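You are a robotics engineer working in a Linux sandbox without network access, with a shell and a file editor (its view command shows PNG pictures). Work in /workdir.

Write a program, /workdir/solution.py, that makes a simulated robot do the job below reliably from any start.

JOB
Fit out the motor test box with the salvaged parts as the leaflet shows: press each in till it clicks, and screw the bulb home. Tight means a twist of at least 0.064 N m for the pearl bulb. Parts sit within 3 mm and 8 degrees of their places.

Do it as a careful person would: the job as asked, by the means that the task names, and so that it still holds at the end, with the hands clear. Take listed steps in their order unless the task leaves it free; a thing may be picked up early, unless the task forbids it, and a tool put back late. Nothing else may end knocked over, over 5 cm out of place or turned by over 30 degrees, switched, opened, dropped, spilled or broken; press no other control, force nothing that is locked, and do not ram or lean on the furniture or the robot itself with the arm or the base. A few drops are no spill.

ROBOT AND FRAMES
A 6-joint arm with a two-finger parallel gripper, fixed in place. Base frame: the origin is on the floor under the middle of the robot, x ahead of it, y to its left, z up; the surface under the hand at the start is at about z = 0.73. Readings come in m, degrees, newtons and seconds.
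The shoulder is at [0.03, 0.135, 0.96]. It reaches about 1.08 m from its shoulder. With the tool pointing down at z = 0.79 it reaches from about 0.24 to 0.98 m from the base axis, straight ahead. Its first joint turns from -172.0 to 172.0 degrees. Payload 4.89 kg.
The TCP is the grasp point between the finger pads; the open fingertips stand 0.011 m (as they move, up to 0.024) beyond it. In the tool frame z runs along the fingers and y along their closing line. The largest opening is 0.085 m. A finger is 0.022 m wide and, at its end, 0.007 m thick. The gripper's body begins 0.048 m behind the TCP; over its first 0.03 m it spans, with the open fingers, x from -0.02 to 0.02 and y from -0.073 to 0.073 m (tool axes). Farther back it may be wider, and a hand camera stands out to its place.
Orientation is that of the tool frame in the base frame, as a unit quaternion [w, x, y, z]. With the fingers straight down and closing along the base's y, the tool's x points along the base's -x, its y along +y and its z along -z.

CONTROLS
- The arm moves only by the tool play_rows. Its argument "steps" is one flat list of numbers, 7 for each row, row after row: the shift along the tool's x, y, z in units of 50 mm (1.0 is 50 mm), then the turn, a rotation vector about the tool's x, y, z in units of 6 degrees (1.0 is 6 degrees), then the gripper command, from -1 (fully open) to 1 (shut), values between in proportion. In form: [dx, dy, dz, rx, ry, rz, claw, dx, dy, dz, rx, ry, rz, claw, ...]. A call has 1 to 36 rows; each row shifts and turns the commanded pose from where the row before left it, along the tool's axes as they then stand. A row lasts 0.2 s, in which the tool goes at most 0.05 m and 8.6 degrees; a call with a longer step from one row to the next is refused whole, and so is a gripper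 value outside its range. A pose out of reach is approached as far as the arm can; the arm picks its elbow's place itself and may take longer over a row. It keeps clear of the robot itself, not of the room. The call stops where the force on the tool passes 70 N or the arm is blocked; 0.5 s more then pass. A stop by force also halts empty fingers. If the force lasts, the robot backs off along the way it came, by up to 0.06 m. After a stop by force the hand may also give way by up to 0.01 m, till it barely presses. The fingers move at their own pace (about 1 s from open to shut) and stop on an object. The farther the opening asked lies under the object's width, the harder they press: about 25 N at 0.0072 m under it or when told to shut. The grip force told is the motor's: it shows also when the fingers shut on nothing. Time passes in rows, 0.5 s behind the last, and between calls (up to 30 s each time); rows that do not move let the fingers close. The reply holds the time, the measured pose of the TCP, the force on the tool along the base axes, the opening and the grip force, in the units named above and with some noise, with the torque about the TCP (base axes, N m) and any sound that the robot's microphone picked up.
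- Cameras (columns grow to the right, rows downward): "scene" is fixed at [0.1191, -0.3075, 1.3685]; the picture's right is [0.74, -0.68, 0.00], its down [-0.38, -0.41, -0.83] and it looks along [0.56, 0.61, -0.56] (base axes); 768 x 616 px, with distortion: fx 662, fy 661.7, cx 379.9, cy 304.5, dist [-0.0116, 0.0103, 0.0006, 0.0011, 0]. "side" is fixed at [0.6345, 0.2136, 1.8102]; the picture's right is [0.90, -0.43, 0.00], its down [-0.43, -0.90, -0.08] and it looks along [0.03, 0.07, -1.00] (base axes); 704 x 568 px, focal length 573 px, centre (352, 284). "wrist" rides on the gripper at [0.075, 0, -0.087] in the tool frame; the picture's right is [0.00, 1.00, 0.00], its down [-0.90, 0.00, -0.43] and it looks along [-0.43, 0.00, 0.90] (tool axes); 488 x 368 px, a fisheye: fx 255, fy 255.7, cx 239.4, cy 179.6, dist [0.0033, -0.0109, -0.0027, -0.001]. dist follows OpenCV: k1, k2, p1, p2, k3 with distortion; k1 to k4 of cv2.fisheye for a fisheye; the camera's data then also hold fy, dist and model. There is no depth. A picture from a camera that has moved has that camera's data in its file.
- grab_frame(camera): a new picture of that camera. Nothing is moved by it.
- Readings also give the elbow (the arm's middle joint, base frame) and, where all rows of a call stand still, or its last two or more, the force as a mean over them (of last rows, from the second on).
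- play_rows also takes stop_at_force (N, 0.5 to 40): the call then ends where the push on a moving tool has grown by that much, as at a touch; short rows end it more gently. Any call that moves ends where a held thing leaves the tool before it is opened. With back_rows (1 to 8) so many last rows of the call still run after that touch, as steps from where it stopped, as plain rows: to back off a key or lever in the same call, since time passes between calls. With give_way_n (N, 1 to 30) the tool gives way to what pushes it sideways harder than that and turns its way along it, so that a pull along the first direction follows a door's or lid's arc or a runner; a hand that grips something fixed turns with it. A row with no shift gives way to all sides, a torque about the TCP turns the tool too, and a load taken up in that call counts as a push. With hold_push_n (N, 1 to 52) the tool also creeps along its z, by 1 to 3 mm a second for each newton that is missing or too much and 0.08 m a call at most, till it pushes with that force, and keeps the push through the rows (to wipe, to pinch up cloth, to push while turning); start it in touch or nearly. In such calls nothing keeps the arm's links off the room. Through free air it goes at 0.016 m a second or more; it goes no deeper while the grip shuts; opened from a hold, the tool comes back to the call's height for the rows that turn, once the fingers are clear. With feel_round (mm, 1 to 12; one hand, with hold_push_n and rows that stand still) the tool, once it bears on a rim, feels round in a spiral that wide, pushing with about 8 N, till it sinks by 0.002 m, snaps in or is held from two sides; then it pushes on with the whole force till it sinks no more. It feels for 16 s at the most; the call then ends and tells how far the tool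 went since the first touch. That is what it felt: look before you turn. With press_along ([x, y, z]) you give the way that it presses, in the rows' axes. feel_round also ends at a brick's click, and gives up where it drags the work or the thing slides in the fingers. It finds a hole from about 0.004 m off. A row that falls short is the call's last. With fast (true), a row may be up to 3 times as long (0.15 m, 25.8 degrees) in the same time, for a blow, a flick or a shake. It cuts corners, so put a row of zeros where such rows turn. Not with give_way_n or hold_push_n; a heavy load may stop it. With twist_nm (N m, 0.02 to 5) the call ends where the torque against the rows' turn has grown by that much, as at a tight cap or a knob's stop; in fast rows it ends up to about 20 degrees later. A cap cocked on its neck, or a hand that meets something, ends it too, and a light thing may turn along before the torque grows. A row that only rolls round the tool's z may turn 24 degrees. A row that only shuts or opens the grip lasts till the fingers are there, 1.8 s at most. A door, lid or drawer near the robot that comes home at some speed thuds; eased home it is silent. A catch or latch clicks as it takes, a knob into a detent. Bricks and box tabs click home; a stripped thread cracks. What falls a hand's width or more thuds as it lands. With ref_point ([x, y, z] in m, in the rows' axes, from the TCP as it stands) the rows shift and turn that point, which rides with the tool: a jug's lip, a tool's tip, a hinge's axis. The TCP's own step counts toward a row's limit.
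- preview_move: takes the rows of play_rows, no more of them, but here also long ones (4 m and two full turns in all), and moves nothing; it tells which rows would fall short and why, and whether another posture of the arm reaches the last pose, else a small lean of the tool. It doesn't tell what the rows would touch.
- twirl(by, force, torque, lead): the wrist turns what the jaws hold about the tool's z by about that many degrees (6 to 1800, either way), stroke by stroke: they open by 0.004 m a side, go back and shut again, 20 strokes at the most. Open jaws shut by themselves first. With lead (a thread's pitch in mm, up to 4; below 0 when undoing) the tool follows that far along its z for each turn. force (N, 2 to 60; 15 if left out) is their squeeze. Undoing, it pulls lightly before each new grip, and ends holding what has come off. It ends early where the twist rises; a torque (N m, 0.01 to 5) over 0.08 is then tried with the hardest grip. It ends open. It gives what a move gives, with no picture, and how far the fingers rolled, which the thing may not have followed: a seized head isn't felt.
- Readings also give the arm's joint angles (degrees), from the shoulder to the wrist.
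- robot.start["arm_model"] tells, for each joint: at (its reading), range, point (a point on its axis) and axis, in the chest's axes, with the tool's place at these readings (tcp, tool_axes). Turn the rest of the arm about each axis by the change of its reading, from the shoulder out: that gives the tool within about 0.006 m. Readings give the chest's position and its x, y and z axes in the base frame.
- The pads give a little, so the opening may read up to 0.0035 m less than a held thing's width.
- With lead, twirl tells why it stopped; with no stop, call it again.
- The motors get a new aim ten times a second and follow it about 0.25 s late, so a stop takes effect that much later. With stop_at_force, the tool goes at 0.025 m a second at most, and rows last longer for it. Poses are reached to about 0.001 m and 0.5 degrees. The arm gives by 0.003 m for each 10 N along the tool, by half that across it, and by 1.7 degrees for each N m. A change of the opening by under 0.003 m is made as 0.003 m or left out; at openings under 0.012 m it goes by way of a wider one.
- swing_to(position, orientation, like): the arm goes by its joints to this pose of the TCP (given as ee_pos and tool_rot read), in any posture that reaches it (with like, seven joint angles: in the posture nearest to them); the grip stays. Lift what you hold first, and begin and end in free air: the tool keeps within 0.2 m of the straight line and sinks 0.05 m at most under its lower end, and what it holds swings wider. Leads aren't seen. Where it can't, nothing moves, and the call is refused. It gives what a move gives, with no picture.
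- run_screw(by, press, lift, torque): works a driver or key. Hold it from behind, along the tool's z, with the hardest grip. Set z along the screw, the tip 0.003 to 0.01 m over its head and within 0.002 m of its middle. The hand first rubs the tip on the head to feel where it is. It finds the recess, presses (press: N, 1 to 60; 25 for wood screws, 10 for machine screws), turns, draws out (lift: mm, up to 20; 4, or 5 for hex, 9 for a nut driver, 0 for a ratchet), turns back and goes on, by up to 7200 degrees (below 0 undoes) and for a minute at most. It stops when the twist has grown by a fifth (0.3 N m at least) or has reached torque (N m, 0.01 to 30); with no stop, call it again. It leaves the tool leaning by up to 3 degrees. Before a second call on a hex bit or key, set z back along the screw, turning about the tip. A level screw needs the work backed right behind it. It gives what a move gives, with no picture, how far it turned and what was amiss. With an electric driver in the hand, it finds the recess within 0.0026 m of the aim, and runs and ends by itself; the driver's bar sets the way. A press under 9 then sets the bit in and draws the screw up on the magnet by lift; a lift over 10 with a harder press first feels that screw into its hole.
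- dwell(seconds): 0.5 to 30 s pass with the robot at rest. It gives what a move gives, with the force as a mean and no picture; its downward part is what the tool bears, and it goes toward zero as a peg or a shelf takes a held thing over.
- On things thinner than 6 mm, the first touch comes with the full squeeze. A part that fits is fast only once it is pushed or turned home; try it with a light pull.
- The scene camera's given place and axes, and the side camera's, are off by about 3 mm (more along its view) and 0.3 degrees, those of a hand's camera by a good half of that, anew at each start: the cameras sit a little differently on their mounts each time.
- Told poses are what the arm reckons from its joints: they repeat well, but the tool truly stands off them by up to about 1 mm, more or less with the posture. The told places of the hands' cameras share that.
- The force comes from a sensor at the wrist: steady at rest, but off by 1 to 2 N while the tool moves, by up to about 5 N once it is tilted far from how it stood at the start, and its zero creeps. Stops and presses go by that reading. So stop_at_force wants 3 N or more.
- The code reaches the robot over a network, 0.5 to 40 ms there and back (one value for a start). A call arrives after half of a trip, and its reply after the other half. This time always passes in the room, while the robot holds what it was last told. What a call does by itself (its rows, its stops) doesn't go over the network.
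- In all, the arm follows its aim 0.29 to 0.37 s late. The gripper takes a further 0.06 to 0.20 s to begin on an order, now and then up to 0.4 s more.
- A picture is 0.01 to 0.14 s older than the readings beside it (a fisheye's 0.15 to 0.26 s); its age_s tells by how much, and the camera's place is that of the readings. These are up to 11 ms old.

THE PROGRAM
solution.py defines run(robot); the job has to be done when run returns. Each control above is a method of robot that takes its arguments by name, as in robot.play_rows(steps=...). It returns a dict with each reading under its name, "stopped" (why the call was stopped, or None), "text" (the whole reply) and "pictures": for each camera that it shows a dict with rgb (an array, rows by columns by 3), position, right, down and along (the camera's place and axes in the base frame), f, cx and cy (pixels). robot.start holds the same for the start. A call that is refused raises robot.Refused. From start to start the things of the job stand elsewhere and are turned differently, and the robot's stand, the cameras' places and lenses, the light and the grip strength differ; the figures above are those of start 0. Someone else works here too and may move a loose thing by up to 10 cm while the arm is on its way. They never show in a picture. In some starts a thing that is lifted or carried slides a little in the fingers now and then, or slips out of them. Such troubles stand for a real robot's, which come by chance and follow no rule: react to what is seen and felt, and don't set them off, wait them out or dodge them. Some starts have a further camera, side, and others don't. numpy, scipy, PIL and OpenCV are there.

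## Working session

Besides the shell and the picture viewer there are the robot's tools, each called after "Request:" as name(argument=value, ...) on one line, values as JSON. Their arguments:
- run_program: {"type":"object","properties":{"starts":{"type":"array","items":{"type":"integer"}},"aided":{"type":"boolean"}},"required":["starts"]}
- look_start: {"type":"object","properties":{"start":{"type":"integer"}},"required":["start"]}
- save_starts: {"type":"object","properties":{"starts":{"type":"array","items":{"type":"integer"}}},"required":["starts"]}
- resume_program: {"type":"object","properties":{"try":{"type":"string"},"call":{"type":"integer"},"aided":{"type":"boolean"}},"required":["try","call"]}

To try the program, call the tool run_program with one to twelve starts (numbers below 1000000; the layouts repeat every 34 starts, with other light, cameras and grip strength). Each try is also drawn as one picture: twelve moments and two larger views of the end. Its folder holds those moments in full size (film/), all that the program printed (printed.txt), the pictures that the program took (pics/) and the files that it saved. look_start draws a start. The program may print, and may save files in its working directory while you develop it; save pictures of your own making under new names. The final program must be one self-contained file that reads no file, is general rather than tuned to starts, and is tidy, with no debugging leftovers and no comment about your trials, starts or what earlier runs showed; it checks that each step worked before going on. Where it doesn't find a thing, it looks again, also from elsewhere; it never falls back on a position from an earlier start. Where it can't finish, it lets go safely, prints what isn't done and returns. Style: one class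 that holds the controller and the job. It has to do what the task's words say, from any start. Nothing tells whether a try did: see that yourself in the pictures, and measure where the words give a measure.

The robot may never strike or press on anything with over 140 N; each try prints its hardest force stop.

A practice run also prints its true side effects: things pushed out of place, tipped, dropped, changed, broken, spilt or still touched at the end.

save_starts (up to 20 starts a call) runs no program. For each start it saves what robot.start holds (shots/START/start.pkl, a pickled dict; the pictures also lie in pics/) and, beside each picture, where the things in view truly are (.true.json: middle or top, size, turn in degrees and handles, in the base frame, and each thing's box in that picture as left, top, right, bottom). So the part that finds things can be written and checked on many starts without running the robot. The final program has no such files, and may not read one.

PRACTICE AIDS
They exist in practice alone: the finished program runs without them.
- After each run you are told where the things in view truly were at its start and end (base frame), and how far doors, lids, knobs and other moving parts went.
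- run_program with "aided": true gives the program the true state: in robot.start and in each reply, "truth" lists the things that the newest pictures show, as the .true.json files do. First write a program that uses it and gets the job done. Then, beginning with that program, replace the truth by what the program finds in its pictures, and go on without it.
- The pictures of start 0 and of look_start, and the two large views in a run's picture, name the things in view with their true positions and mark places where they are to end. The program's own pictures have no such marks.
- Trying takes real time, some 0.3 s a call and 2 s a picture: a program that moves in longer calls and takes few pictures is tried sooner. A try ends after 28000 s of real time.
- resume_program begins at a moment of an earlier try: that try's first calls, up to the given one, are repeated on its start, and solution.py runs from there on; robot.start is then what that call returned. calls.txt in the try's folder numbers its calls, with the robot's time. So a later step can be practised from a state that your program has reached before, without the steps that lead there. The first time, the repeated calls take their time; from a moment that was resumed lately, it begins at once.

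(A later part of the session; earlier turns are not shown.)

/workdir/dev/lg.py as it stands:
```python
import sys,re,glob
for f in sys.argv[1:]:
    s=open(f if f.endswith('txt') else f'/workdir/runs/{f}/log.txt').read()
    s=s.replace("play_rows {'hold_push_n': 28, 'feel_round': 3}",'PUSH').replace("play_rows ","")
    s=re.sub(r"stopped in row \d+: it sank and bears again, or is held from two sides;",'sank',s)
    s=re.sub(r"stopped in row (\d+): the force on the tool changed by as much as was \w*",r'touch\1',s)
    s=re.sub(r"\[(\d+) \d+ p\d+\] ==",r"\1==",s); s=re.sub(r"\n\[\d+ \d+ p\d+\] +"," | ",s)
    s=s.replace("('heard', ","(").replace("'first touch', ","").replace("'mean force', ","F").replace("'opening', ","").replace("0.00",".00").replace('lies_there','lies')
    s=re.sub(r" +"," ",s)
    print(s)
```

Request:
run_program(starts=[34,41,43,27,23,2,4,5,8,10,12,14], aided=true)

```text
start 34: the program ran to its end; ended at 1426 s after 759 calls; force stops 0; side effects: none; picture: runs/015_start34/film.png
truly, at the start (base frame, m): porcelain fuse middle [0.817, 0.063, 0.741], turned -3.0 degrees; porcelain fuse middle [0.479, 0.614, 0.752], turned -130.0 degrees; porcelain fuse middle [0.811, -0.037, 0.75], turned 12.0 degrees; black relay middle [0.707, 0.474, 0.756], turned 25.0 degrees; blue relay middle [0.742, -0.085, 0.742], turned -4.0 degrees; grey capacitor middle [0.705, 0.574, 0.776], turned -144.0 degrees; yellow capacitor middle [0.679, 0.089, 0.768], turned 60.0 degrees; green pilot light middle [0.551, 0.532, 0.757], turned -9.0 degrees; red jumper link middle [0.635, 0.634, 0.736], turned 24.0 degrees; red jumper link middle [0.476, 0.07, 0.748], turned -57.0 degrees; pearl bulb middle [0.75, 0.485, 0.778], turned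 -90.0 degrees
truly, at the end (base frame, m): porcelain fuse middle [0.665, 0.337, 0.799], turned 90.0 degrees; porcelain fuse middle [0.665, 0.393, 0.799], turned 90.0 degrees; porcelain fuse middle [0.665, 0.281, 0.8], turned 90.0 degrees; black relay middle [0.665, 0.216, 0.799], turned -90.0 degrees; blue relay middle [0.665, 0.149, 0.798], turned -90.0 degrees; grey capacitor middle [0.732, 0.291, 0.813], turned 90.0 degrees; yellow capacitor middle [0.288, 0.714, 0.743], turned -45.0 degrees; green pilot light middle [0.732, 0.149, 0.802], turned 90.0 degrees; red jumper link middle [0.602, 0.364, 0.797], turned -90.0 degrees; red jumper link middle [0.602, 0.182, 0.797], turned 90.0 degrees; pearl bulb middle [0.732, 0.376, 0.82], turned -89.0 degrees; motor test box middle [0.67, 0.271, 0.773], turned -90.0 degrees; fittings board middle [0.66, 0.27, 0.745], turned -90.0 degrees; leaflet middle [0.928, 0.353, 0.863], turned -93.0 degrees
fuse: it slipped out of the fingers
fuse: it has turned between the fingers
yellow capacitor: the arm did not arrive (stopped in row 32: the held thing left the tool; the commanded pose is now the measured one)
yellow capacitor: it slipped out of the fingers
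yellow capacitor: it was not found
yellow capacitor: it was not found
yellow capacitor: it was not found
yellow capacitor: it was not found
yellow capacitor: it was not found
yellow capacitor: it was not found
yellow capacitor: it was not found
yellow capacitor: it was not found
yellow capacitor: it was not found
yellow capacitor: it was not found
grey capacitor: it has turned between the fingers
not done: ['yellow capacitor']
sim 1426 real 1134 cpu 86 mem 305

start 41: the program ran to its end; ended at 1062 s after 493 calls; force stops 0; side effects: none; picture: runs/015_start41/film.png
truly, at the start (base frame, m): porcelain fuse middle [0.597, 0.089, 0.752], turned 90.0 degrees; porcelain fuse middle [0.469, 0.282, 0.752], turned 80.0 degrees; porcelain fuse middle [0.682, 0.019, 0.752], turned 96.0 degrees; black relay middle [0.649, 0.475, 0.756], turned -106.0 degrees; blue relay middle [0.81, 0.004, 0.742], turned 84.0 degrees; grey capacitor middle [0.61, 0.591, 0.776], turned 0.0 degrees; yellow capacitor middle [0.663, 0.079, 0.77], turned 7.0 degrees; green pilot light middle [0.56, 0.52, 0.754], turned -95.0 degrees; red jumper link middle [0.755, 0.597, 0.748], turned 162.0 degrees; red jumper link middle [0.559, -0.001, 0.76], turned -72.0 degrees; pearl bulb middle [0.7, 0.485, 0.778], turned -90.0 degrees; motor test box middle [0.62, 0.27, 0.773], turned -90.0 degrees; fittings board middle [0.61, 0.27, 0.745], turned -90.0 degrees; leaflet middle [0.874, 0.265, 0.863], turned -91.0 degrees
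truly, at the end (base frame, m): porcelain fuse middle [0.615, 0.28, 0.8], turned -90.0 degrees; porcelain fuse middle [0.615, 0.336, 0.8], turned 90.0 degrees; porcelain fuse middle [0.615, 0.392, 0.8], turned -90.0 degrees; black relay middle [0.615, 0.215, 0.8], turned -90.0 degrees; blue relay middle [0.615, 0.148, 0.798], turned -90.0 degrees; grey capacitor middle [0.682, 0.29, 0.813], turned 91.0 degrees; yellow capacitor middle [0.682, 0.215, 0.807], turned -89.0 degrees; green pilot light middle [0.682, 0.148, 0.802], turned -90.0 degrees; red jumper link middle [0.552, 0.364, 0.797], turned 90.0 degrees; red jumper link middle [0.552, 0.182, 0.797], turned -90.0 degrees; pearl bulb middle [0.682, 0.375, 0.82], turned -87.0 degrees; motor test box middle [0.62, 0.27, 0.773], turned -90.0 degrees; fittings board middle [0.61, 0.27, 0.745], turned -90.0 degrees; leaflet middle [0.874, 0.265, 0.863], turned -91.0 degrees
fuse: it did not go into its socket
pilot light: it slipped out of the fingers
not done: []
sim 1062 real 923 cpu 80 mem 309

start 43: the program ran to its end; ended at 760 s after 339 calls; force stops 0; side effects: none; picture: runs/015_start43/film.png
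truly, at the start (base frame, m): porcelain fuse middle [0.662, 0.214, 0.755], turned -159.0 degrees; porcelain fuse middle [0.445, 0.681, 0.743], turned -155.0 degrees; porcelain fuse middle [0.57, 0.057, 0.752], turned 9.0 degrees; black relay middle [0.61, 0.635, 0.764], turned -90.0 degrees; blue relay middle [0.718, 0.059, 0.742], turned -92.0 degrees; grey capacitor middle [0.6, 0.756, 0.764], turned 122.0 degrees; yellow capacitor middle [0.75, 0.212, 0.77], turned 72.0 degrees; green pilot light middle [0.467, 0.561, 0.765], turned -90.0 degrees; red jumper link middle [0.771, 0.7, 0.746], turned -114.0 degrees; red jumper link middle [0.417, 0.225, 0.736], turned -52.0 degrees; pearl bulb middle [0.7, 0.635, 0.778], turned -90.0 degrees
truly, at the end (base frame, m): porcelain fuse middle [0.615, 0.486, 0.799], turned 90.0 degrees; porcelain fuse middle [0.615, 0.43, 0.799], turned -90.0 degrees; porcelain fuse middle [0.615, 0.542, 0.799], turned 90.0 degrees; black relay middle [0.615, 0.365, 0.799], turned -90.0 degrees; blue relay middle [0.615, 0.298, 0.798], turned -90.0 degrees; grey capacitor middle [0.682, 0.44, 0.813], turned 90.0 degrees; yellow capacitor middle [0.682, 0.365, 0.807], turned -88.0 degrees; green pilot light middle [0.682, 0.298, 0.802], turned 90.0 degrees; red jumper link middle [0.552, 0.332, 0.797], turned -90.0 degrees; red jumper link middle [0.552, 0.514, 0.797], turned 91.0 degrees; pearl bulb middle [0.682, 0.525, 0.82], turned -87.0 degrees; motor test box middle [0.62, 0.42, 0.773], turned -90.0 degrees; fittings board middle [0.61, 0.42, 0.745], turned -90.0 degrees; leaflet middle [0.882, 0.404, 0.863], turned -90.0 degrees
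blue relay: it has moved
not done: []
sim 760 real 682 cpu 58 mem 307

start 27: the program ran to its end; ended at 731 s after 327 calls; force stops 0; side effects: none; picture: runs/015_start27/film.png
truly, at the start (base frame, m): porcelain fuse middle [0.823, 0.072, 0.743], turned 179.0 degrees; porcelain fuse middle [0.464, 0.295, 0.74], turned -38.0 degrees; porcelain fuse middle [0.664, -0.132, 0.752], turned 83.0 degrees; black relay middle [0.7, 0.302, 0.756], turned 103.0 degrees; blue relay middle [0.708, -0.178, 0.761], turned -89.0 degrees; grey capacitor middle [0.588, 0.524, 0.747], turned 155.0 degrees; yellow capacitor middle [0.75, -0.095, 0.772], turned 0.0 degrees; green pilot light middle [0.479, 0.373, 0.753], turned 125.0 degrees; red jumper link middle [0.812, 0.441, 0.748], turned -79.0 degrees; red jumper link middle [0.6, -0.26, 0.736], turned -64.0 degrees; pearl bulb middle [0.75, 0.335, 0.778], turned -90.0 degrees; motor test box middle [0.67, 0.12, 0.773], turned -90.0 degrees; fittings board middle [0.66, 0.12, 0.745], turned -90.0 degrees; leaflet middle [0.935, 0.01, 0.863], turned -90.0 degrees
truly, at the end (base frame, m): porcelain fuse middle [0.665, 0.242, 0.799], turned 90.0 degrees; porcelain fuse middle [0.665, 0.13, 0.8], turned 90.0 degrees; porcelain fuse middle [0.665, 0.186, 0.799], turned -90.0 degrees; black relay middle [0.665, 0.065, 0.8], turned -90.0 degrees; blue relay middle [0.665, -0.002, 0.798], turned -90.0 degrees; grey capacitor middle [0.732, 0.14, 0.813], turned 90.0 degrees; yellow capacitor middle [0.732, 0.065, 0.807], turned -90.0 degrees; green pilot light middle [0.732, -0.001, 0.802], turned -90.0 degrees; red jumper link middle [0.602, 0.214, 0.797], turned -90.0 degrees; red jumper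 link middle [0.602, 0.032, 0.797], turned -90.0 degrees; pearl bulb middle [0.732, 0.225, 0.82], turned -90.0 degrees; motor test box middle [0.67, 0.12, 0.773], turned -90.0 degrees; fittings board middle [0.66, 0.12, 0.745], turned -90.0 degrees; leaflet middle [0.935, 0.01, 0.863], turned -90.0 degrees
black relay: the fingers met something
not done: []
sim 731 real 633 cpu 53 mem 312

start 23: the program ran to its end; ended at 695 s after 310 calls; force stops 0; side effects: none; picture: runs/015_start23/film.png
truly, at the start (base frame, m): porcelain fuse middle [0.61, 0.205, 0.764], turned -90.0 degrees; porcelain fuse middle [0.422, 0.593, 0.74], turned 16.0 degrees; porcelain fuse middle [0.67, 0.171, 0.752], turned 40.0 degrees; black relay middle [0.61, 0.635, 0.764], turned -90.0 degrees; blue relay middle [0.607, 0.081, 0.749], turned -15.0 degrees; grey capacitor middle [0.589, 0.801, 0.747], turned -3.0 degrees; yellow capacitor middle [0.7, 0.205, 0.772], turned 0.0 degrees; green pilot light middle [0.459, 0.319, 0.753], turned 89.0 degrees; red jumper link middle [0.646, 0.732, 0.76], turned 28.0 degrees; red jumper link middle [0.49, 0.202, 0.76], turned -42.0 degrees; pearl bulb middle [0.666, 0.618, 0.778], turned -175.0 degrees
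truly, at the end (base frame, m): porcelain fuse middle [0.615, 0.486, 0.799], turned -90.0 degrees; porcelain fuse middle [0.615, 0.542, 0.799], turned -90.0 degrees; porcelain fuse middle [0.615, 0.43, 0.799], turned 90.0 degrees; black relay middle [0.615, 0.365, 0.799], turned -90.0 degrees; blue relay middle [0.615, 0.298, 0.798], turned -90.0 degrees; grey capacitor middle [0.682, 0.44, 0.813], turned -89.0 degrees; yellow capacitor middle [0.682, 0.365, 0.807], turned -90.0 degrees; green pilot light middle [0.682, 0.298, 0.802], turned 90.0 degrees; red jumper link middle [0.552, 0.514, 0.797], turned -90.0 degrees; red jumper link middle [0.552, 0.332, 0.797], turned -90.0 degrees; pearl bulb middle [0.682, 0.525, 0.82], turned 135.0 degrees; motor test box middle [0.62, 0.42, 0.773], turned -90.0 degrees; fittings board middle [0.61, 0.42, 0.745], turned -90.0 degrees; leaflet middle [0.879, 0.422, 0.863], turned -89.0 degrees
not done: []
sim 695 real 649 cpu 54 mem 297

start 2: the program ran to its end; ended at 912 s after 420 calls; force stops 0; side effects: none; picture: runs/015_start2/film.png
truly, at the start (base frame, m): porcelain fuse middle [0.649, -0.18, 0.752], turned 127.0 degrees; porcelain fuse middle [0.457, 0.159, 0.75], turned -173.0 degrees; porcelain fuse middle [0.572, -0.263, 0.75], turned -89.0 degrees; black relay middle [0.651, 0.272, 0.756], turned -86.0 degrees; blue relay middle [0.769, -0.265, 0.749], turned -9.0 degrees; grey capacitor middle [0.769, 0.392, 0.764], turned 131.0 degrees; yellow capacitor middle [0.752, -0.135, 0.77], turned 55.0 degrees; green pilot light middle [0.485, 0.28, 0.765], turned 57.0 degrees; red jumper link middle [0.805, 0.369, 0.736], turned -109.0 degrees; red jumper link middle [0.436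, -0.127, 0.748], turned 24.0 degrees; pearl bulb middle [0.7, 0.285, 0.778], turned -90.0 degrees; motor test box middle [0.62, 0.07, 0.773], turned -90.0 degrees; fittings board middle [0.61, 0.07, 0.745], turned -90.0 degrees; leaflet middle [0.88, 0.07, 0.863], turned -90.0 degrees
truly, at the end (base frame, m): porcelain fuse middle [0.615, 0.136, 0.8], turned -90.0 degrees; porcelain fuse middle [0.615, 0.08, 0.799], turned 90.0 degrees; porcelain fuse middle [0.615, 0.192, 0.799], turned -90.0 degrees; black relay middle [0.615, 0.015, 0.799], turned -90.0 degrees; blue relay middle [0.615, -0.052, 0.798], turned -90.0 degrees; grey capacitor middle [0.682, 0.09, 0.813], turned 90.0 degrees; yellow capacitor middle [0.682, 0.015, 0.807], turned 89.0 degrees; green pilot light middle [0.682, -0.051, 0.802], turned 90.0 degrees; red jumper link middle [0.552, -0.018, 0.797], turned 90.0 degrees; red jumper link middle [0.552, 0.164, 0.797], turned -90.0 degrees; pearl bulb middle [0.682, 0.175, 0.82], turned -87.0 degrees; motor test box middle [0.62, 0.07, 0.773], turned -90.0 degrees; fittings board middle [0.61, 0.07, 0.745], turned -90.0 degrees; leaflet middle [0.88, 0.07, 0.863], turned -90.0 degrees
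not done: []
sim 912 real 821 cpu 69 mem 319

start 4: the program ran to its end; ended at 784 s after 356 calls; force stops 0; side effects: none; picture: runs/015_start4/film.png
truly, at the start (base frame, m): porcelain fuse middle [0.61, 0.155, 0.764], turned -90.0 degrees; porcelain fuse middle [0.615, 0.729, 0.75], turned 66.0 degrees; porcelain fuse middle [0.783, 0.128, 0.74], turned 13.0 degrees; black relay middle [0.61, 0.585, 0.764], turned -90.0 degrees; blue relay middle [0.686, 0.031, 0.749], turned -22.0 degrees; grey capacitor middle [0.769, 0.69, 0.764], turned 107.0 degrees; yellow capacitor middle [0.7, 0.155, 0.772], turned 0.0 degrees; green pilot light middle [0.477, 0.412, 0.765], turned 100.0 degrees; red jumper link middle [0.69, 0.625, 0.748], turned 0.0 degrees; red jumper link middle [0.445, 0.255, 0.748], turned -131.0 degrees; pearl bulb middle [0.663, 0.576, 0.778], turned 87.0 degrees; motor test box middle [0.62, 0.37, 0.773], turned -90.0 degrees
truly, at the end (base frame, m): porcelain fuse middle [0.615, 0.436, 0.799], turned -90.0 degrees; porcelain fuse middle [0.615, 0.38, 0.799], turned -90.0 degrees; porcelain fuse middle [0.615, 0.492, 0.799], turned 90.0 degrees; black relay middle [0.615, 0.315, 0.799], turned -90.0 degrees; blue relay middle [0.615, 0.248, 0.798], turned -90.0 degrees; grey capacitor middle [0.682, 0.39, 0.813], turned 90.0 degrees; yellow capacitor middle [0.682, 0.315, 0.807], turned -90.0 degrees; green pilot light middle [0.682, 0.248, 0.802], turned 90.0 degrees; red jumper link middle [0.552, 0.282, 0.797], turned -90.0 degrees; red jumper link middle [0.552, 0.464, 0.797], turned 90.0 degrees; pearl bulb middle [0.682, 0.475, 0.82], turned 93.0 degrees; motor test box middle [0.62, 0.37, 0.773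], turned -90.0 degrees; fittings board middle [0.61, 0.37, 0.745], turned -90.0 degrees; leaflet middle [0.878, 0.381, 0.863], turned -91.0 degrees
not done: []
sim 784 real 690 cpu 63 mem 296

start 5: the program ran to its end; ended at 923 s after 396 calls; force stops 0; side effects: none; picture: runs/015_start5/film.png
truly, at the start (base frame, m): porcelain fuse middle [0.554, -0.314, 0.752], turned -82.0 degrees; porcelain fuse middle [0.483, 0.022, 0.752], turned 93.0 degrees; porcelain fuse middle [0.768, -0.441, 0.75], turned -19.0 degrees; black relay middle [0.637, 0.061, 0.763], turned -176.0 degrees; blue relay middle [0.626, -0.383, 0.753], turned 76.0 degrees; grey capacitor middle [0.539, 0.127, 0.759], turned -77.0 degrees; yellow capacitor middle [0.656, -0.346, 0.76], turned -153.0 degrees; green pilot light middle [0.422, 0.075, 0.753], turned 32.0 degrees; red jumper link middle [0.597, 0.202, 0.748], turned 173.0 degrees; red jumper link middle [0.482, -0.379, 0.76], turned -126.0 degrees; pearl bulb middle [0.7, 0.085, 0.778], turned -90.0 degrees; motor test box middle [0.62, -0.13, 0.773], turned -90.0 degrees; fittings board middle [0.61, -0.13, 0.745], turned -90.0 degrees
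truly, at the end (base frame, m): porcelain fuse middle [0.615, -0.12, 0.799], turned 90.0 degrees; porcelain fuse middle [0.615, -0.064, 0.799], turned -90.0 degrees; porcelain fuse middle [0.615, -0.008, 0.8], turned 90.0 degrees; black relay middle [0.615, -0.185, 0.799], turned -90.0 degrees; blue relay middle [0.615, -0.252, 0.798], turned -90.0 degrees; grey capacitor middle [0.682, -0.11, 0.813], turned 91.0 degrees; yellow capacitor middle [0.682, -0.185, 0.807], turned -89.0 degrees; green pilot light middle [0.682, -0.252, 0.802], turned 90.0 degrees; red jumper link middle [0.552, -0.036, 0.797], turned 90.0 degrees; red jumper link middle [0.552, -0.218, 0.797], turned 90.0 degrees; pearl bulb middle [0.682, -0.025, 0.82], turned -87.0 degrees; motor test box middle [0.62, -0.13, 0.773], turned -90.0 degrees; fittings board middle [0.61, -0.13, 0.745], turned -90.0 degrees; leaflet middle [0.869, -0.095, 0.863], turned -90.0 degrees
fuse: it has turned between the fingers
not done: []
sim 922 real 834 cpu 72 mem 317

start 8: the program ran to its end; ended at 841 s after 377 calls; force stops 0; side effects: none; picture: runs/015_start8/film.png
truly, at the start (base frame, m): porcelain fuse middle [0.61, 0.155, 0.764], turned -90.0 degrees; porcelain fuse middle [0.448, 0.567, 0.741], turned -163.0 degrees; porcelain fuse middle [0.725, 0.037, 0.75], turned 77.0 degrees; black relay middle [0.572, 0.593, 0.762], turned 114.0 degrees; blue relay middle [0.673, 0.122, 0.761], turned 35.0 degrees; grey capacitor middle [0.673, 0.726, 0.747], turned 25.0 degrees; yellow capacitor middle [0.751, 0.197, 0.77], turned -129.0 degrees; green pilot light middle [0.42, 0.627, 0.753], turned -132.0 degrees; red jumper link middle [0.596, 0.686, 0.761], turned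 95.0 degrees; red jumper link middle [0.521, 0.064, 0.76], turned 113.0 degrees; pearl bulb middle [0.7, 0.585, 0.778], turned -90.0 degrees; motor test box middle [0.62, 0.37, 0.773], turned -90.0 degrees; fittings board middle [0.61, 0.37, 0.745], turned -90.0 degrees
truly, at the end (base frame, m): porcelain fuse middle [0.615, 0.436, 0.799], turned -90.0 degrees; porcelain fuse middle [0.615, 0.38, 0.8], turned -90.0 degrees; porcelain fuse middle [0.615, 0.492, 0.799], turned -90.0 degrees; black relay middle [0.615, 0.315, 0.799], turned -90.0 degrees; blue relay middle [0.615, 0.248, 0.798], turned -90.0 degrees; grey capacitor middle [0.682, 0.39, 0.813], turned -90.0 degrees; yellow capacitor middle [0.682, 0.315, 0.807], turned -90.0 degrees; green pilot light middle [0.682, 0.248, 0.802], turned 90.0 degrees; red jumper link middle [0.552, 0.464, 0.797], turned 90.0 degrees; red jumper link middle [0.552, 0.282, 0.797], turned 90.0 degrees; pearl bulb middle [0.682, 0.475, 0.82], turned -86.0 degrees; motor test box middle [0.62, 0.37, 0.773], turned -90.0 degrees; fittings board middle [0.61, 0.37, 0.745], turned -90.0 degrees; leaflet middle [0.88, 0.37, 0.863], turned -90.0 degrees
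pilot light: it has moved
not done: []
sim 841 real 781 cpu 70 mem 312

start 10: the program ran to its end; ended at 913 s after 420 calls; force stops 0; side effects: none; picture: runs/015_start10/film.png
truly, at the start (base frame, m): porcelain fuse middle [0.614, 0.093, 0.753], turned 48.0 degrees; porcelain fuse middle [0.543, 0.479, 0.752], turned -2.0 degrees; porcelain fuse middle [0.843, 0.068, 0.752], turned 97.0 degrees; black relay middle [0.66, 0.535, 0.764], turned -90.0 degrees; blue relay middle [0.691, 0.034, 0.761], turned -30.0 degrees; grey capacitor middle [0.815, 0.619, 0.764], turned 45.0 degrees; yellow capacitor middle [0.711, 0.099, 0.759], turned -151.0 degrees; green pilot light middle [0.557, 0.708, 0.742], turned 129.0 degrees; red jumper link middle [0.665, 0.638, 0.76], turned 167.0 degrees; red jumper link middle [0.491, 0.173, 0.748], turned 82.0 degrees; pearl bulb middle [0.75, 0.535, 0.778], turned -90.0 degrees; motor test box middle [0.67, 0.32, 0.773], turned -90.0 degrees; fittings board middle [0.66, 0.32, 0.745], turned -90.0 degrees
truly, at the end (base frame, m): porcelain fuse middle [0.665, 0.33, 0.8], turned -90.0 degrees; porcelain fuse middle [0.665, 0.386, 0.8], turned 90.0 degrees; porcelain fuse middle [0.665, 0.442, 0.799], turned 90.0 degrees; black relay middle [0.665, 0.265, 0.799], turned -90.0 degrees; blue relay middle [0.665, 0.198, 0.798], turned -90.0 degrees; grey capacitor middle [0.732, 0.34, 0.813], turned -91.0 degrees; yellow capacitor middle [0.732, 0.265, 0.807], turned -90.0 degrees; green pilot light middle [0.732, 0.198, 0.802], turned 90.0 degrees; red jumper link middle [0.602, 0.414, 0.797], turned 90.0 degrees; red jumper link middle [0.602, 0.232, 0.797], turned -90.0 degrees; pearl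 bulb middle [0.732, 0.425, 0.82], turned -87.0 degrees; motor test box middle [0.67, 0.32, 0.773], turned -90.0 degrees; fittings board middle [0.66, 0.32, 0.745], turned -90.0 degrees; leaflet middle [0.921, 0.311, 0.863], turned -90.0 degrees
fuse: it slipped out of the fingers
not done: []
sim 913 real 813 cpu 73 mem 299

start 12: the program ran to its end; ended at 732 s after 333 calls; force stops 0; side effects: none; picture: runs/015_start12/film.png
truly, at the start (base frame, m): porcelain fuse middle [0.66, 0.155, 0.764], turned -90.0 degrees; porcelain fuse middle [0.509, 0.489, 0.751], turned 14.0 degrees; porcelain fuse middle [0.774, -0.04, 0.74], turned 39.0 degrees; black relay middle [0.66, 0.585, 0.764], turned -90.0 degrees; blue relay middle [0.63, 0.062, 0.761], turned -130.0 degrees; grey capacitor middle [0.708, 0.684, 0.759], turned -55.0 degrees; yellow capacitor middle [0.723, 0.145, 0.77], turned 59.0 degrees; green pilot light middle [0.489, 0.607, 0.753], turned 169.0 degrees; red jumper link middle [0.625, 0.639, 0.76], turned -72.0 degrees; red jumper link middle [0.473, 0.109, 0.736], turned 102.0 degrees; pearl bulb middle [0.75, 0.585, 0.778], turned -90.0 degrees; motor test box middle [0.67, 0.37, 0.773], turned -90.0 degrees; fittings board middle [0.66, 0.37, 0.745], turned -90.0 degrees
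truly, at the end (base frame, m): porcelain fuse middle [0.665, 0.436, 0.799], turned -90.0 degrees; porcelain fuse middle [0.665, 0.38, 0.799], turned 90.0 degrees; porcelain fuse middle [0.665, 0.492, 0.799], turned -90.0 degrees; black relay middle [0.665, 0.315, 0.799], turned -90.0 degrees; blue relay middle [0.665, 0.248, 0.798], turned -90.0 degrees; grey capacitor middle [0.732, 0.39, 0.813], turned -90.0 degrees; yellow capacitor middle [0.732, 0.315, 0.807], turned -90.0 degrees; green pilot light middle [0.732, 0.248, 0.802], turned 90.0 degrees; red jumper link middle [0.602, 0.282, 0.797], turned -90.0 degrees; red jumper link middle [0.602, 0.464, 0.797], turned -90.0 degrees; pearl bulb middle [0.732, 0.475, 0.82], turned -87.0 degrees; motor test box middle [0.67, 0.37, 0.773], turned -90.0 degrees; fittings board middle [0.66, 0.37, 0.745], turned -90.0 degrees; leaflet middle [0.918, 0.368, 0.863], turned -90.0 degrees
not done: []
sim 732 real 689 cpu 63 mem 306

start 14: the program ran to its end; ended at 742 s after 333 calls; force stops 0; side effects: none; picture: runs/015_start14/film.png
truly, at the start (base frame, m): porcelain fuse middle [0.821, 0.217, 0.743], turned 0.0 degrees; porcelain fuse middle [0.499, 0.615, 0.75], turned -64.0 degrees; porcelain fuse middle [0.649, 0.092, 0.764], turned -126.0 degrees; black relay middle [0.607, 0.569, 0.756], turned 174.0 degrees; blue relay middle [0.712, -0.062, 0.742], turned 99.0 degrees; grey capacitor middle [0.772, 0.707, 0.764], turned 178.0 degrees; yellow capacitor middle [0.71, 0.165, 0.759], turned -85.0 degrees; green pilot light middle [0.539, 0.503, 0.765], turned 6.0 degrees; red jumper link middle [0.708, 0.647, 0.76], turned -114.0 degrees; red jumper link middle [0.505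, 0.102, 0.748], turned -123.0 degrees; pearl bulb middle [0.787, 0.595, 0.778], turned -58.0 degrees; motor test box middle [0.67, 0.37, 0.773], turned -90.0 degrees; fittings board middle [0.66, 0.37, 0.745], turned -90.0 degrees
truly, at the end (base frame, m): porcelain fuse middle [0.665, 0.492, 0.799], turned 90.0 degrees; porcelain fuse middle [0.665, 0.38, 0.799], turned -90.0 degrees; porcelain fuse middle [0.665, 0.436, 0.799], turned 90.0 degrees; black relay middle [0.665, 0.315, 0.799], turned -90.0 degrees; blue relay middle [0.665, 0.248, 0.798], turned -90.0 degrees; grey capacitor middle [0.732, 0.39, 0.813], turned -91.0 degrees; yellow capacitor middle [0.732, 0.315, 0.807], turned -88.0 degrees; green pilot light middle [0.732, 0.248, 0.802], turned -90.0 degrees; red jumper link middle [0.602, 0.282, 0.797], turned 90.0 degrees; red jumper link middle [0.602, 0.464, 0.797], turned -90.0 degrees; pearl bulb middle [0.732, 0.475, 0.82], turned -107.0 degrees; motor test box middle [0.67, 0.37, 0.773], turned -90.0 degrees; fittings board middle [0.66, 0.37, 0.745], turned -90.0 degrees; leaflet middle [0.931, 0.37, 0.863], turned -90.0 degrees
not done: []
sim 742 real 689 cpu 54 mem 290
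```

```bash
cd /workdir; python3 dev/lg.py 015_start34 | cut -c1-900 | head -40
```

```text
[8 16 p4] box True [-0.3 0.5 -0.3] 0.26 | sweep | box True [-0. -0.1 -0. ] -0.25 | missing after survey []
26== jumper link | measure 3 views q0.66 lead 100 at [-27.8 347.4 7.2] ERR [ 0.4 -0.3 -0.6] tilt 91/90 yaw 0 | pick -> socket worth -0.56 width 32 lean 23,68 | lies True q0.51 shift 0.3 ERR [ 0.4 -0.3 -0.6] tilt 91/90 yaw 0 | in hand q0.58 shift 3.8 ERR [ 2. -0.3 -1.5] tilt 0/1 yaw 0 ERR [-1.4 -0.3 -0.1] tilt 0/1 yaw 0 | PUSH stopped in row 10: the arm was blocked (forearm on something outside); ('snap') ([.0004, -.0003, -0.0122]) (F[-0.48, 0.73, 10.88]) (0.0319) | lies True q0.52 shift 0.6 ERR [ 0.3 -0.3 0.4] tilt 0/0 yaw -0
47== jumper link | measure 3 views q0.68 lead 100 at [-193.8 -200.1 0.2] ERR [ 0. -0.2 0.2] tilt 0/0 yaw -0 | pick -> socket worth 1.01 width 13 lean 0,0 | lies True q0.51 shift 0.2 ERR [ 0. -0.2 0.2] tilt 0/0 yaw -0 | in hand q0.49 shift 0.3 ERR [ 0.5 -0.5 0.2] tilt 0/0 yaw 0 | PUSH sank ('snap') ([-.0008, .0004, -.0011]) (F[-0.66, -0.24, 7.35]) (0.0129) | lies True q0.59 shift 0.1 ERR [ 0.3 -0.3 0.4] tilt 0/0 yaw -0
69== fuse | measure 3 views q0.61 lead 100 at [ 126.4 -206.2 14.5] ERR [0.8 0. 0. ] tilt 99/100 yaw 2 | pick -> table worth -1.12 width 44 lean 2,0 | lies True q0.53 shift 0.2 ERR [0.8 0. 0. ] tilt 99/100 yaw 2 | {'stop_at_force': 4} touch12 (0.044)
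86== fuse | measure 3 views q0.58 lead 100 at [-225.4 204.7 13.6] ERR [ 0.5 0.1 -0.6] tilt 98/98 yaw 2 | pick -> socket worth -0.62 width 36 lean 68,30 | lies True q0.37 shift 0.2 ERR [ 0.5 0.1 -0.6] tilt 98/98 yaw 2 | {'stop_at_force': 15} stopped in row 3: the held thing left the tool; the commanded pose is (0.0) | !! fuse: it slipped out of the fingers
102== fuse | sweep | missing after survey [] | measure 3 views q0.64 lead 100 at [-227.7 189.3 13.8] ERR [ 0.4 0.4 -0.7] tilt 98/98 yaw 3 | pick -> socket worth -0.63 width 36 lean 68,30 | lies True q0.38 shift 0.1 ERR [ 0.4 0.4 -0.7] tilt 98/98 yaw 3 | in hand q0.52 shift 0.8 ERR [-0.8 -0.3 -0.4] tilt 0/0 yaw 0 | PUSH sank ('snap') ([.0003, .0014, -0.0106]) (F[-2.39, 0.49, 10.81]) (0.0361) | lies True q0.36 shift 0.3 ERR [ 0.3 -0.4 0.1] tilt 0/0 yaw -0
149== fuse | measure 3 views q0.56 lead 100 at [ 141.1 -307.1 0.7] ERR [ 0.1 -0.3 -0.6] tilt 0/0 yaw 1 | pick -> socket worth 0.81 width 20 lean 0,0 | lies True q0.44 shift 0.4 ERR [ 0.1 -0.3 -0.6] tilt 0/0 yaw 1 | in hand q0.37 shift 0.7 ERR [-0.5 -0. -7.4] tilt 0/2 yaw 0 | !! fuse: it has turned between the fingers | put_aside | {'stop_at_force': 4} touch11 (0.0148)
175== fuse | measure 5 views q0.59 lead 100 at [-225.7 167.2 13.9] ERR [ 0.2 0.6 -0.7] tilt 98/98 yaw 1 | pick -> socket worth -0.73 width 36 lean 68,30 | lies True q0.37 shift 0.5 ERR [ 0.2 0.6 -0.7] tilt 98/98 yaw 1 | in hand q0.47 shift 0.3 ERR [ 0.4 0.9 -0.6] tilt 0/0 yaw -0 | PUSH sank ('snap') ([-.0002, -.0015, -0.0129]) (F[-0.94, -1.14, 9.8]) (0.0361) | lies True q0.38 shift 0.5 ERR [ 0.3 -0.4 1.1] tilt 0/0 yaw -0
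201== fuse | measure 3 views q0.57 lead 100 at [-176.1 330. 27.4] ERR [ 0.5 0.8 -0.4] tilt 103/103 yaw 0 | pick -> socket worth -0.04 width 15 lean 36,68 | lies True q0.41 shift 0.2 ERR [ 0.5 0.8 -0.4] tilt 103/103 yaw 0 | in hand q0.45 shift 1.0 ERR [ 0.9 -0.5 0.2] tilt 0/0 yaw 0 | PUSH sank ('snap') ([-.0003, 0.0, -.0092]) (F[-2.33, 0.18, 10.25]) (0.0148) | lies True q0.28 shift 0.5 ERR [ 0.3 -0.4 0.1] tilt 0/0 yaw -0
223== blue relay | measure 3 views q0.67 lead 100 at [ 73.1 -336.6 12.9] ERR [ 0.3 0.2 -0.4] tilt 90/90 yaw -0 | pick -> socket worth 0.16 width 23 lean 45,45 | lies True q0.64 shift 0.1 ERR [ 0.3 0.2 -0.4] tilt 90/90 yaw -0 | in hand q0.50 shift 1.0 ERR [ 0.5 -0. -0.4] tilt 0/0 yaw -0 | PUSH sank ('snap') ([.0009, .0001, -.0092]) (F[-0.65, 0.5, 9.99]) (0.0227) | lies True q0.49 shift 0.1 ERR [ 0.3 -0.4 0.4] tilt 0/1 yaw -0
244== black relay | measure 3 views q0.60 lead 68 at [ 17.4 198.2 26.8] ERR [ 0.6 0.4 -0.5] tilt 90/90 yaw 80 | pick -> table worth -0.16 width 29 lean 1,0 | lies True q0.46 shift 0.4 ERR [ 0.6 0.4 -0.5] tilt 90/90 yaw 80 | {'stop_at_force': 4} touch12 (0.0288)
262== black relay | measure 3 views q0.58 lead 100 at [-207.4 198.2 14.4] ERR [ 0.7 -0.2 -0. ] tilt 90/90 yaw 83 | pick -> socket worth 0.22 width 29 lean 37,52 | lies True q0.64 shift 0.3 ERR [ 0.7 -0.2 -0. ] tilt 90/90 yaw 83 | in hand q0.35 shift 6.3 ERR [ 0.9 0.7 -0.5] tilt 0/1 yaw -0 ERR [ 0.9 4.1 -5.8] tilt 0/1 yaw -0 | {'stop_at_force': 5} touch2 (0.0288) | PUSH sank ('snap') ([-.0008, -.0032, -0.0133]) (F[-4.21, 0.45, 12.2]) (0.0291) | lies True q0.34 shift 0.2 ERR [0.3 0.6 0.4] tilt 0/1 yaw -0
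284== pilot light | measure 3 views q0.58 lead 17 at [-119.3 241.1 16.3] ERR [0.4 0.3 0.3] tilt 62/63 yaw -1 | pick -> socket worth 0.04 width 24 lean 33,30 | lies True q0.37 shift 0.4 ERR [0.4 0.3 0.3] tilt 62/63 yaw -1 | in hand q0.38 shift 1.8 ERR [0.8 0.1 0.5] tilt 0/1 yaw -4 | PUSH sank ('snap') ([.0007, .0018, -0.0117]) (F[-0.91, -0.11, 9.12]) (0.0241) | lies True q0.33 shift 0.2 ERR [0.3 0.6 0.4] tilt 0/0 yaw -0
308== yellow capacitor | measure 6 views q0.55 lead 2 at [ 9.7 -198. 14.9] ERR [-0. 0.5 0.6] tilt 35/36 yaw 3 | pick -> table worth -0.26 width 26 lean 48,17 | lies True q0.46 shift 0.3 ERR [-0. 0.5 0.6] tilt 35/36 yaw 3 | {} stopped in row 32: the held thing left the tool; the commanded pose is ('thud') (0.0) | !! yellow capacitor: the arm did not arrive (stopped in row 32: the held thing left the tool; the commanded pose is now the measured one) | !! yellow capacitor: it slipped out of the fingers
332== yellow capacitor | sweep | missing after survey ['yellow capacitor'] | !! yellow capacitor: it was not found
361== yellow capacitor | sweep | missing after survey ['yellow capacitor'] | !! yellow capacitor: it was not found
388== yellow capacitor | sweep | missing after survey ['yellow capacitor'] | !! yellow capacitor: it was not found
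415== yellow capacitor | sweep | missing after survey ['yellow capacitor'] | !! yellow capacitor: it was not found
442== yellow capacitor | sweep | missing after survey ['yellow capacitor'] | !! yellow capacitor: it was not found
470== yellow capacitor | sweep | missing after survey ['yellow capacitor'] | !! yellow capacitor: it was not found
499== yellow capacitor | sweep | missing after survey ['yellow capacitor'] | !! yellow capacitor: it was not found
528== yellow capacitor | sweep | missing after survey ['yellow capacitor'] | !! yellow capacitor: it was not found
556== yellow capacitor | sweep | missing after survey ['yellow capacitor'] | !! yellow capacitor: it was not found
583== yellow capacitor | sweep | missing after survey ['yellow capacitor'] | !! yellow capacitor: it was not found
612== grey capacitor | measure 3 views q0.57 lead 6 at [ 35.1 304.1 12.1] ERR [ 0.3 -0.5 0.2] tilt 0/0 yaw 7 | pick -> socket worth 1.11 width 34 lean 0,0 | lies True q0.41 shift 0.6 ERR [ 0.3 -0.5 0.2] tilt 0/0 yaw 7 | in hand q0.47 shift 0.8 ERR [-0.2 0.1 0. ] tilt 0/0 yaw 7 | PUSH sank ([.0002, .0027, -.0006]) (F[-1.88, -0.68, 7.95]) (0.0336) | in hand q0.42 shift 1.0 ERR [ 0.4 -0.5 0.3] tilt 3/3 yaw 8 | {'hold_push_n': 28} (F[-5.89, -0.77, 21.86]) (0.0336) | in hand q0.41 shift 0.7 ERR [-0. 0.2 0.8] tilt 0/1 yaw 7 | {'hold_push_n': 28, 'feel_round': 5} sank ([.0027, .0025, -.0024]) (F[-0.54, -0.44, 9.45]) (0.0336) | in hand q0.42 shift 0.6 ERR [ 0. -0.2 0.9] tilt 4/4 yaw 7 
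641== grey capacitor | box True [ 0.1 -0.1 0. ] -0.03 | measure 3 views None | missing after survey ['yellow capacitor'] | measure 3 views q0.56 lead 45 at [175.1 19. 67.9] ERR [ 0.1 -0.2 -0.2] tilt 150/150 yaw 0 | pick -> table worth .00 width 34 lean 24,37 | lies True q0.50 shift 0.4 ERR [ 0.1 -0.2 -0.2] tilt 150/150 yaw 0 | {'stop_at_force': 4} touch12 (0.0336)
672== grey capacitor | measure 3 views q0.61 lead 6 at [-197.6 208.4 17.8] ERR [-0.4 -0.6 -0.4] tilt 90/90 yaw -0 | pick -> socket worth 0.38 width 34 lean 45,45 | lies True q0.60 shift 0.3 ERR [-0.4 -0.6 -0.4] tilt 90/90 yaw -0 | in hand q0.17 shift 4.1 ERR [-17.8 9.5 -0.7] tilt 0/1 yaw 2 ERR [-20.6 11.2 -3.1] tilt 0/1 yaw 2 | !! grey capacitor: it has turned between the fingers | put_aside | {'stop_at_force': 4} touch8 (0.0288)
697== grey capacitor | measure 5 views q0.58 lead 45 at [-224.2 221.7 17.4] ERR [ 0. -0.1 -0.2] tilt 90/90 yaw 0 | pick -> socket worth 0.43 width 34 lean 60,30 | lies True q0.47 shift 0.3 ERR [ 0. -0.1 -0.2] tilt 90/90 yaw 0 | in hand q0.49 shift 1.1 ERR [-0.3 0.8 -1.6] tilt 0/1 yaw 2 | PUSH sank ('snap') ([.0005, -.0008, -.0098]) (F[-0.88, 0.84, 7.69]) (0.0336) | lies True q0.40 shift 0.3 ERR [0.2 0.7 0.3] tilt 0/0 yaw 0
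723== bulb | measure 3 views q0.60 lead inf at [ 79.9 214.6 12.8] ERR [ 0.2 0.1 -0.2] tilt 0/0 yaw -0 | pick -> socket worth 0.22 width 45 lean 0,0 | lies True q0.56 shift 0.5 ERR [ 0.2 0.1 -0.2] tilt 0/0 yaw -0 | in hand q0.51 shift 1.4 ERR [ 0.4 -0.2 -0.6] tilt 0/0 yaw -0 | {'stop_at_force': 4} touch8 (0.0448)
742== bulb | measure 3 views q0.50 lead 31 at [ 61.4 105.3 62.3] ERR [ 0.7 0.4 -0.8] tilt 0/0 yaw 1 | screw_home | twirl {'by': 1440, 'force': 15, 'torque': 0.075, 'lead': 3.6} the twist at the wrist rose to the torque asked for (F[-0.56, 0.56, 0.37]) (0.0636) ('gers rolled', 714.0) | twirl {'by': 1440, 'force': 15, 'torque': 0.12, 'lead': 3.6} the twist at the wrist rose to the torque asked for (F[-0.35, -0.03, 0.14]) (0.0647) ('gers rolled', 0.0) | lies True q0.41 shift 0.5 ERR [0.1 0.7 0.1] tilt 0/0 yaw 1 | !! not done: ['yellow capacitor'] | !! sim 1426 real 1134 cpu 86 mem 305
```

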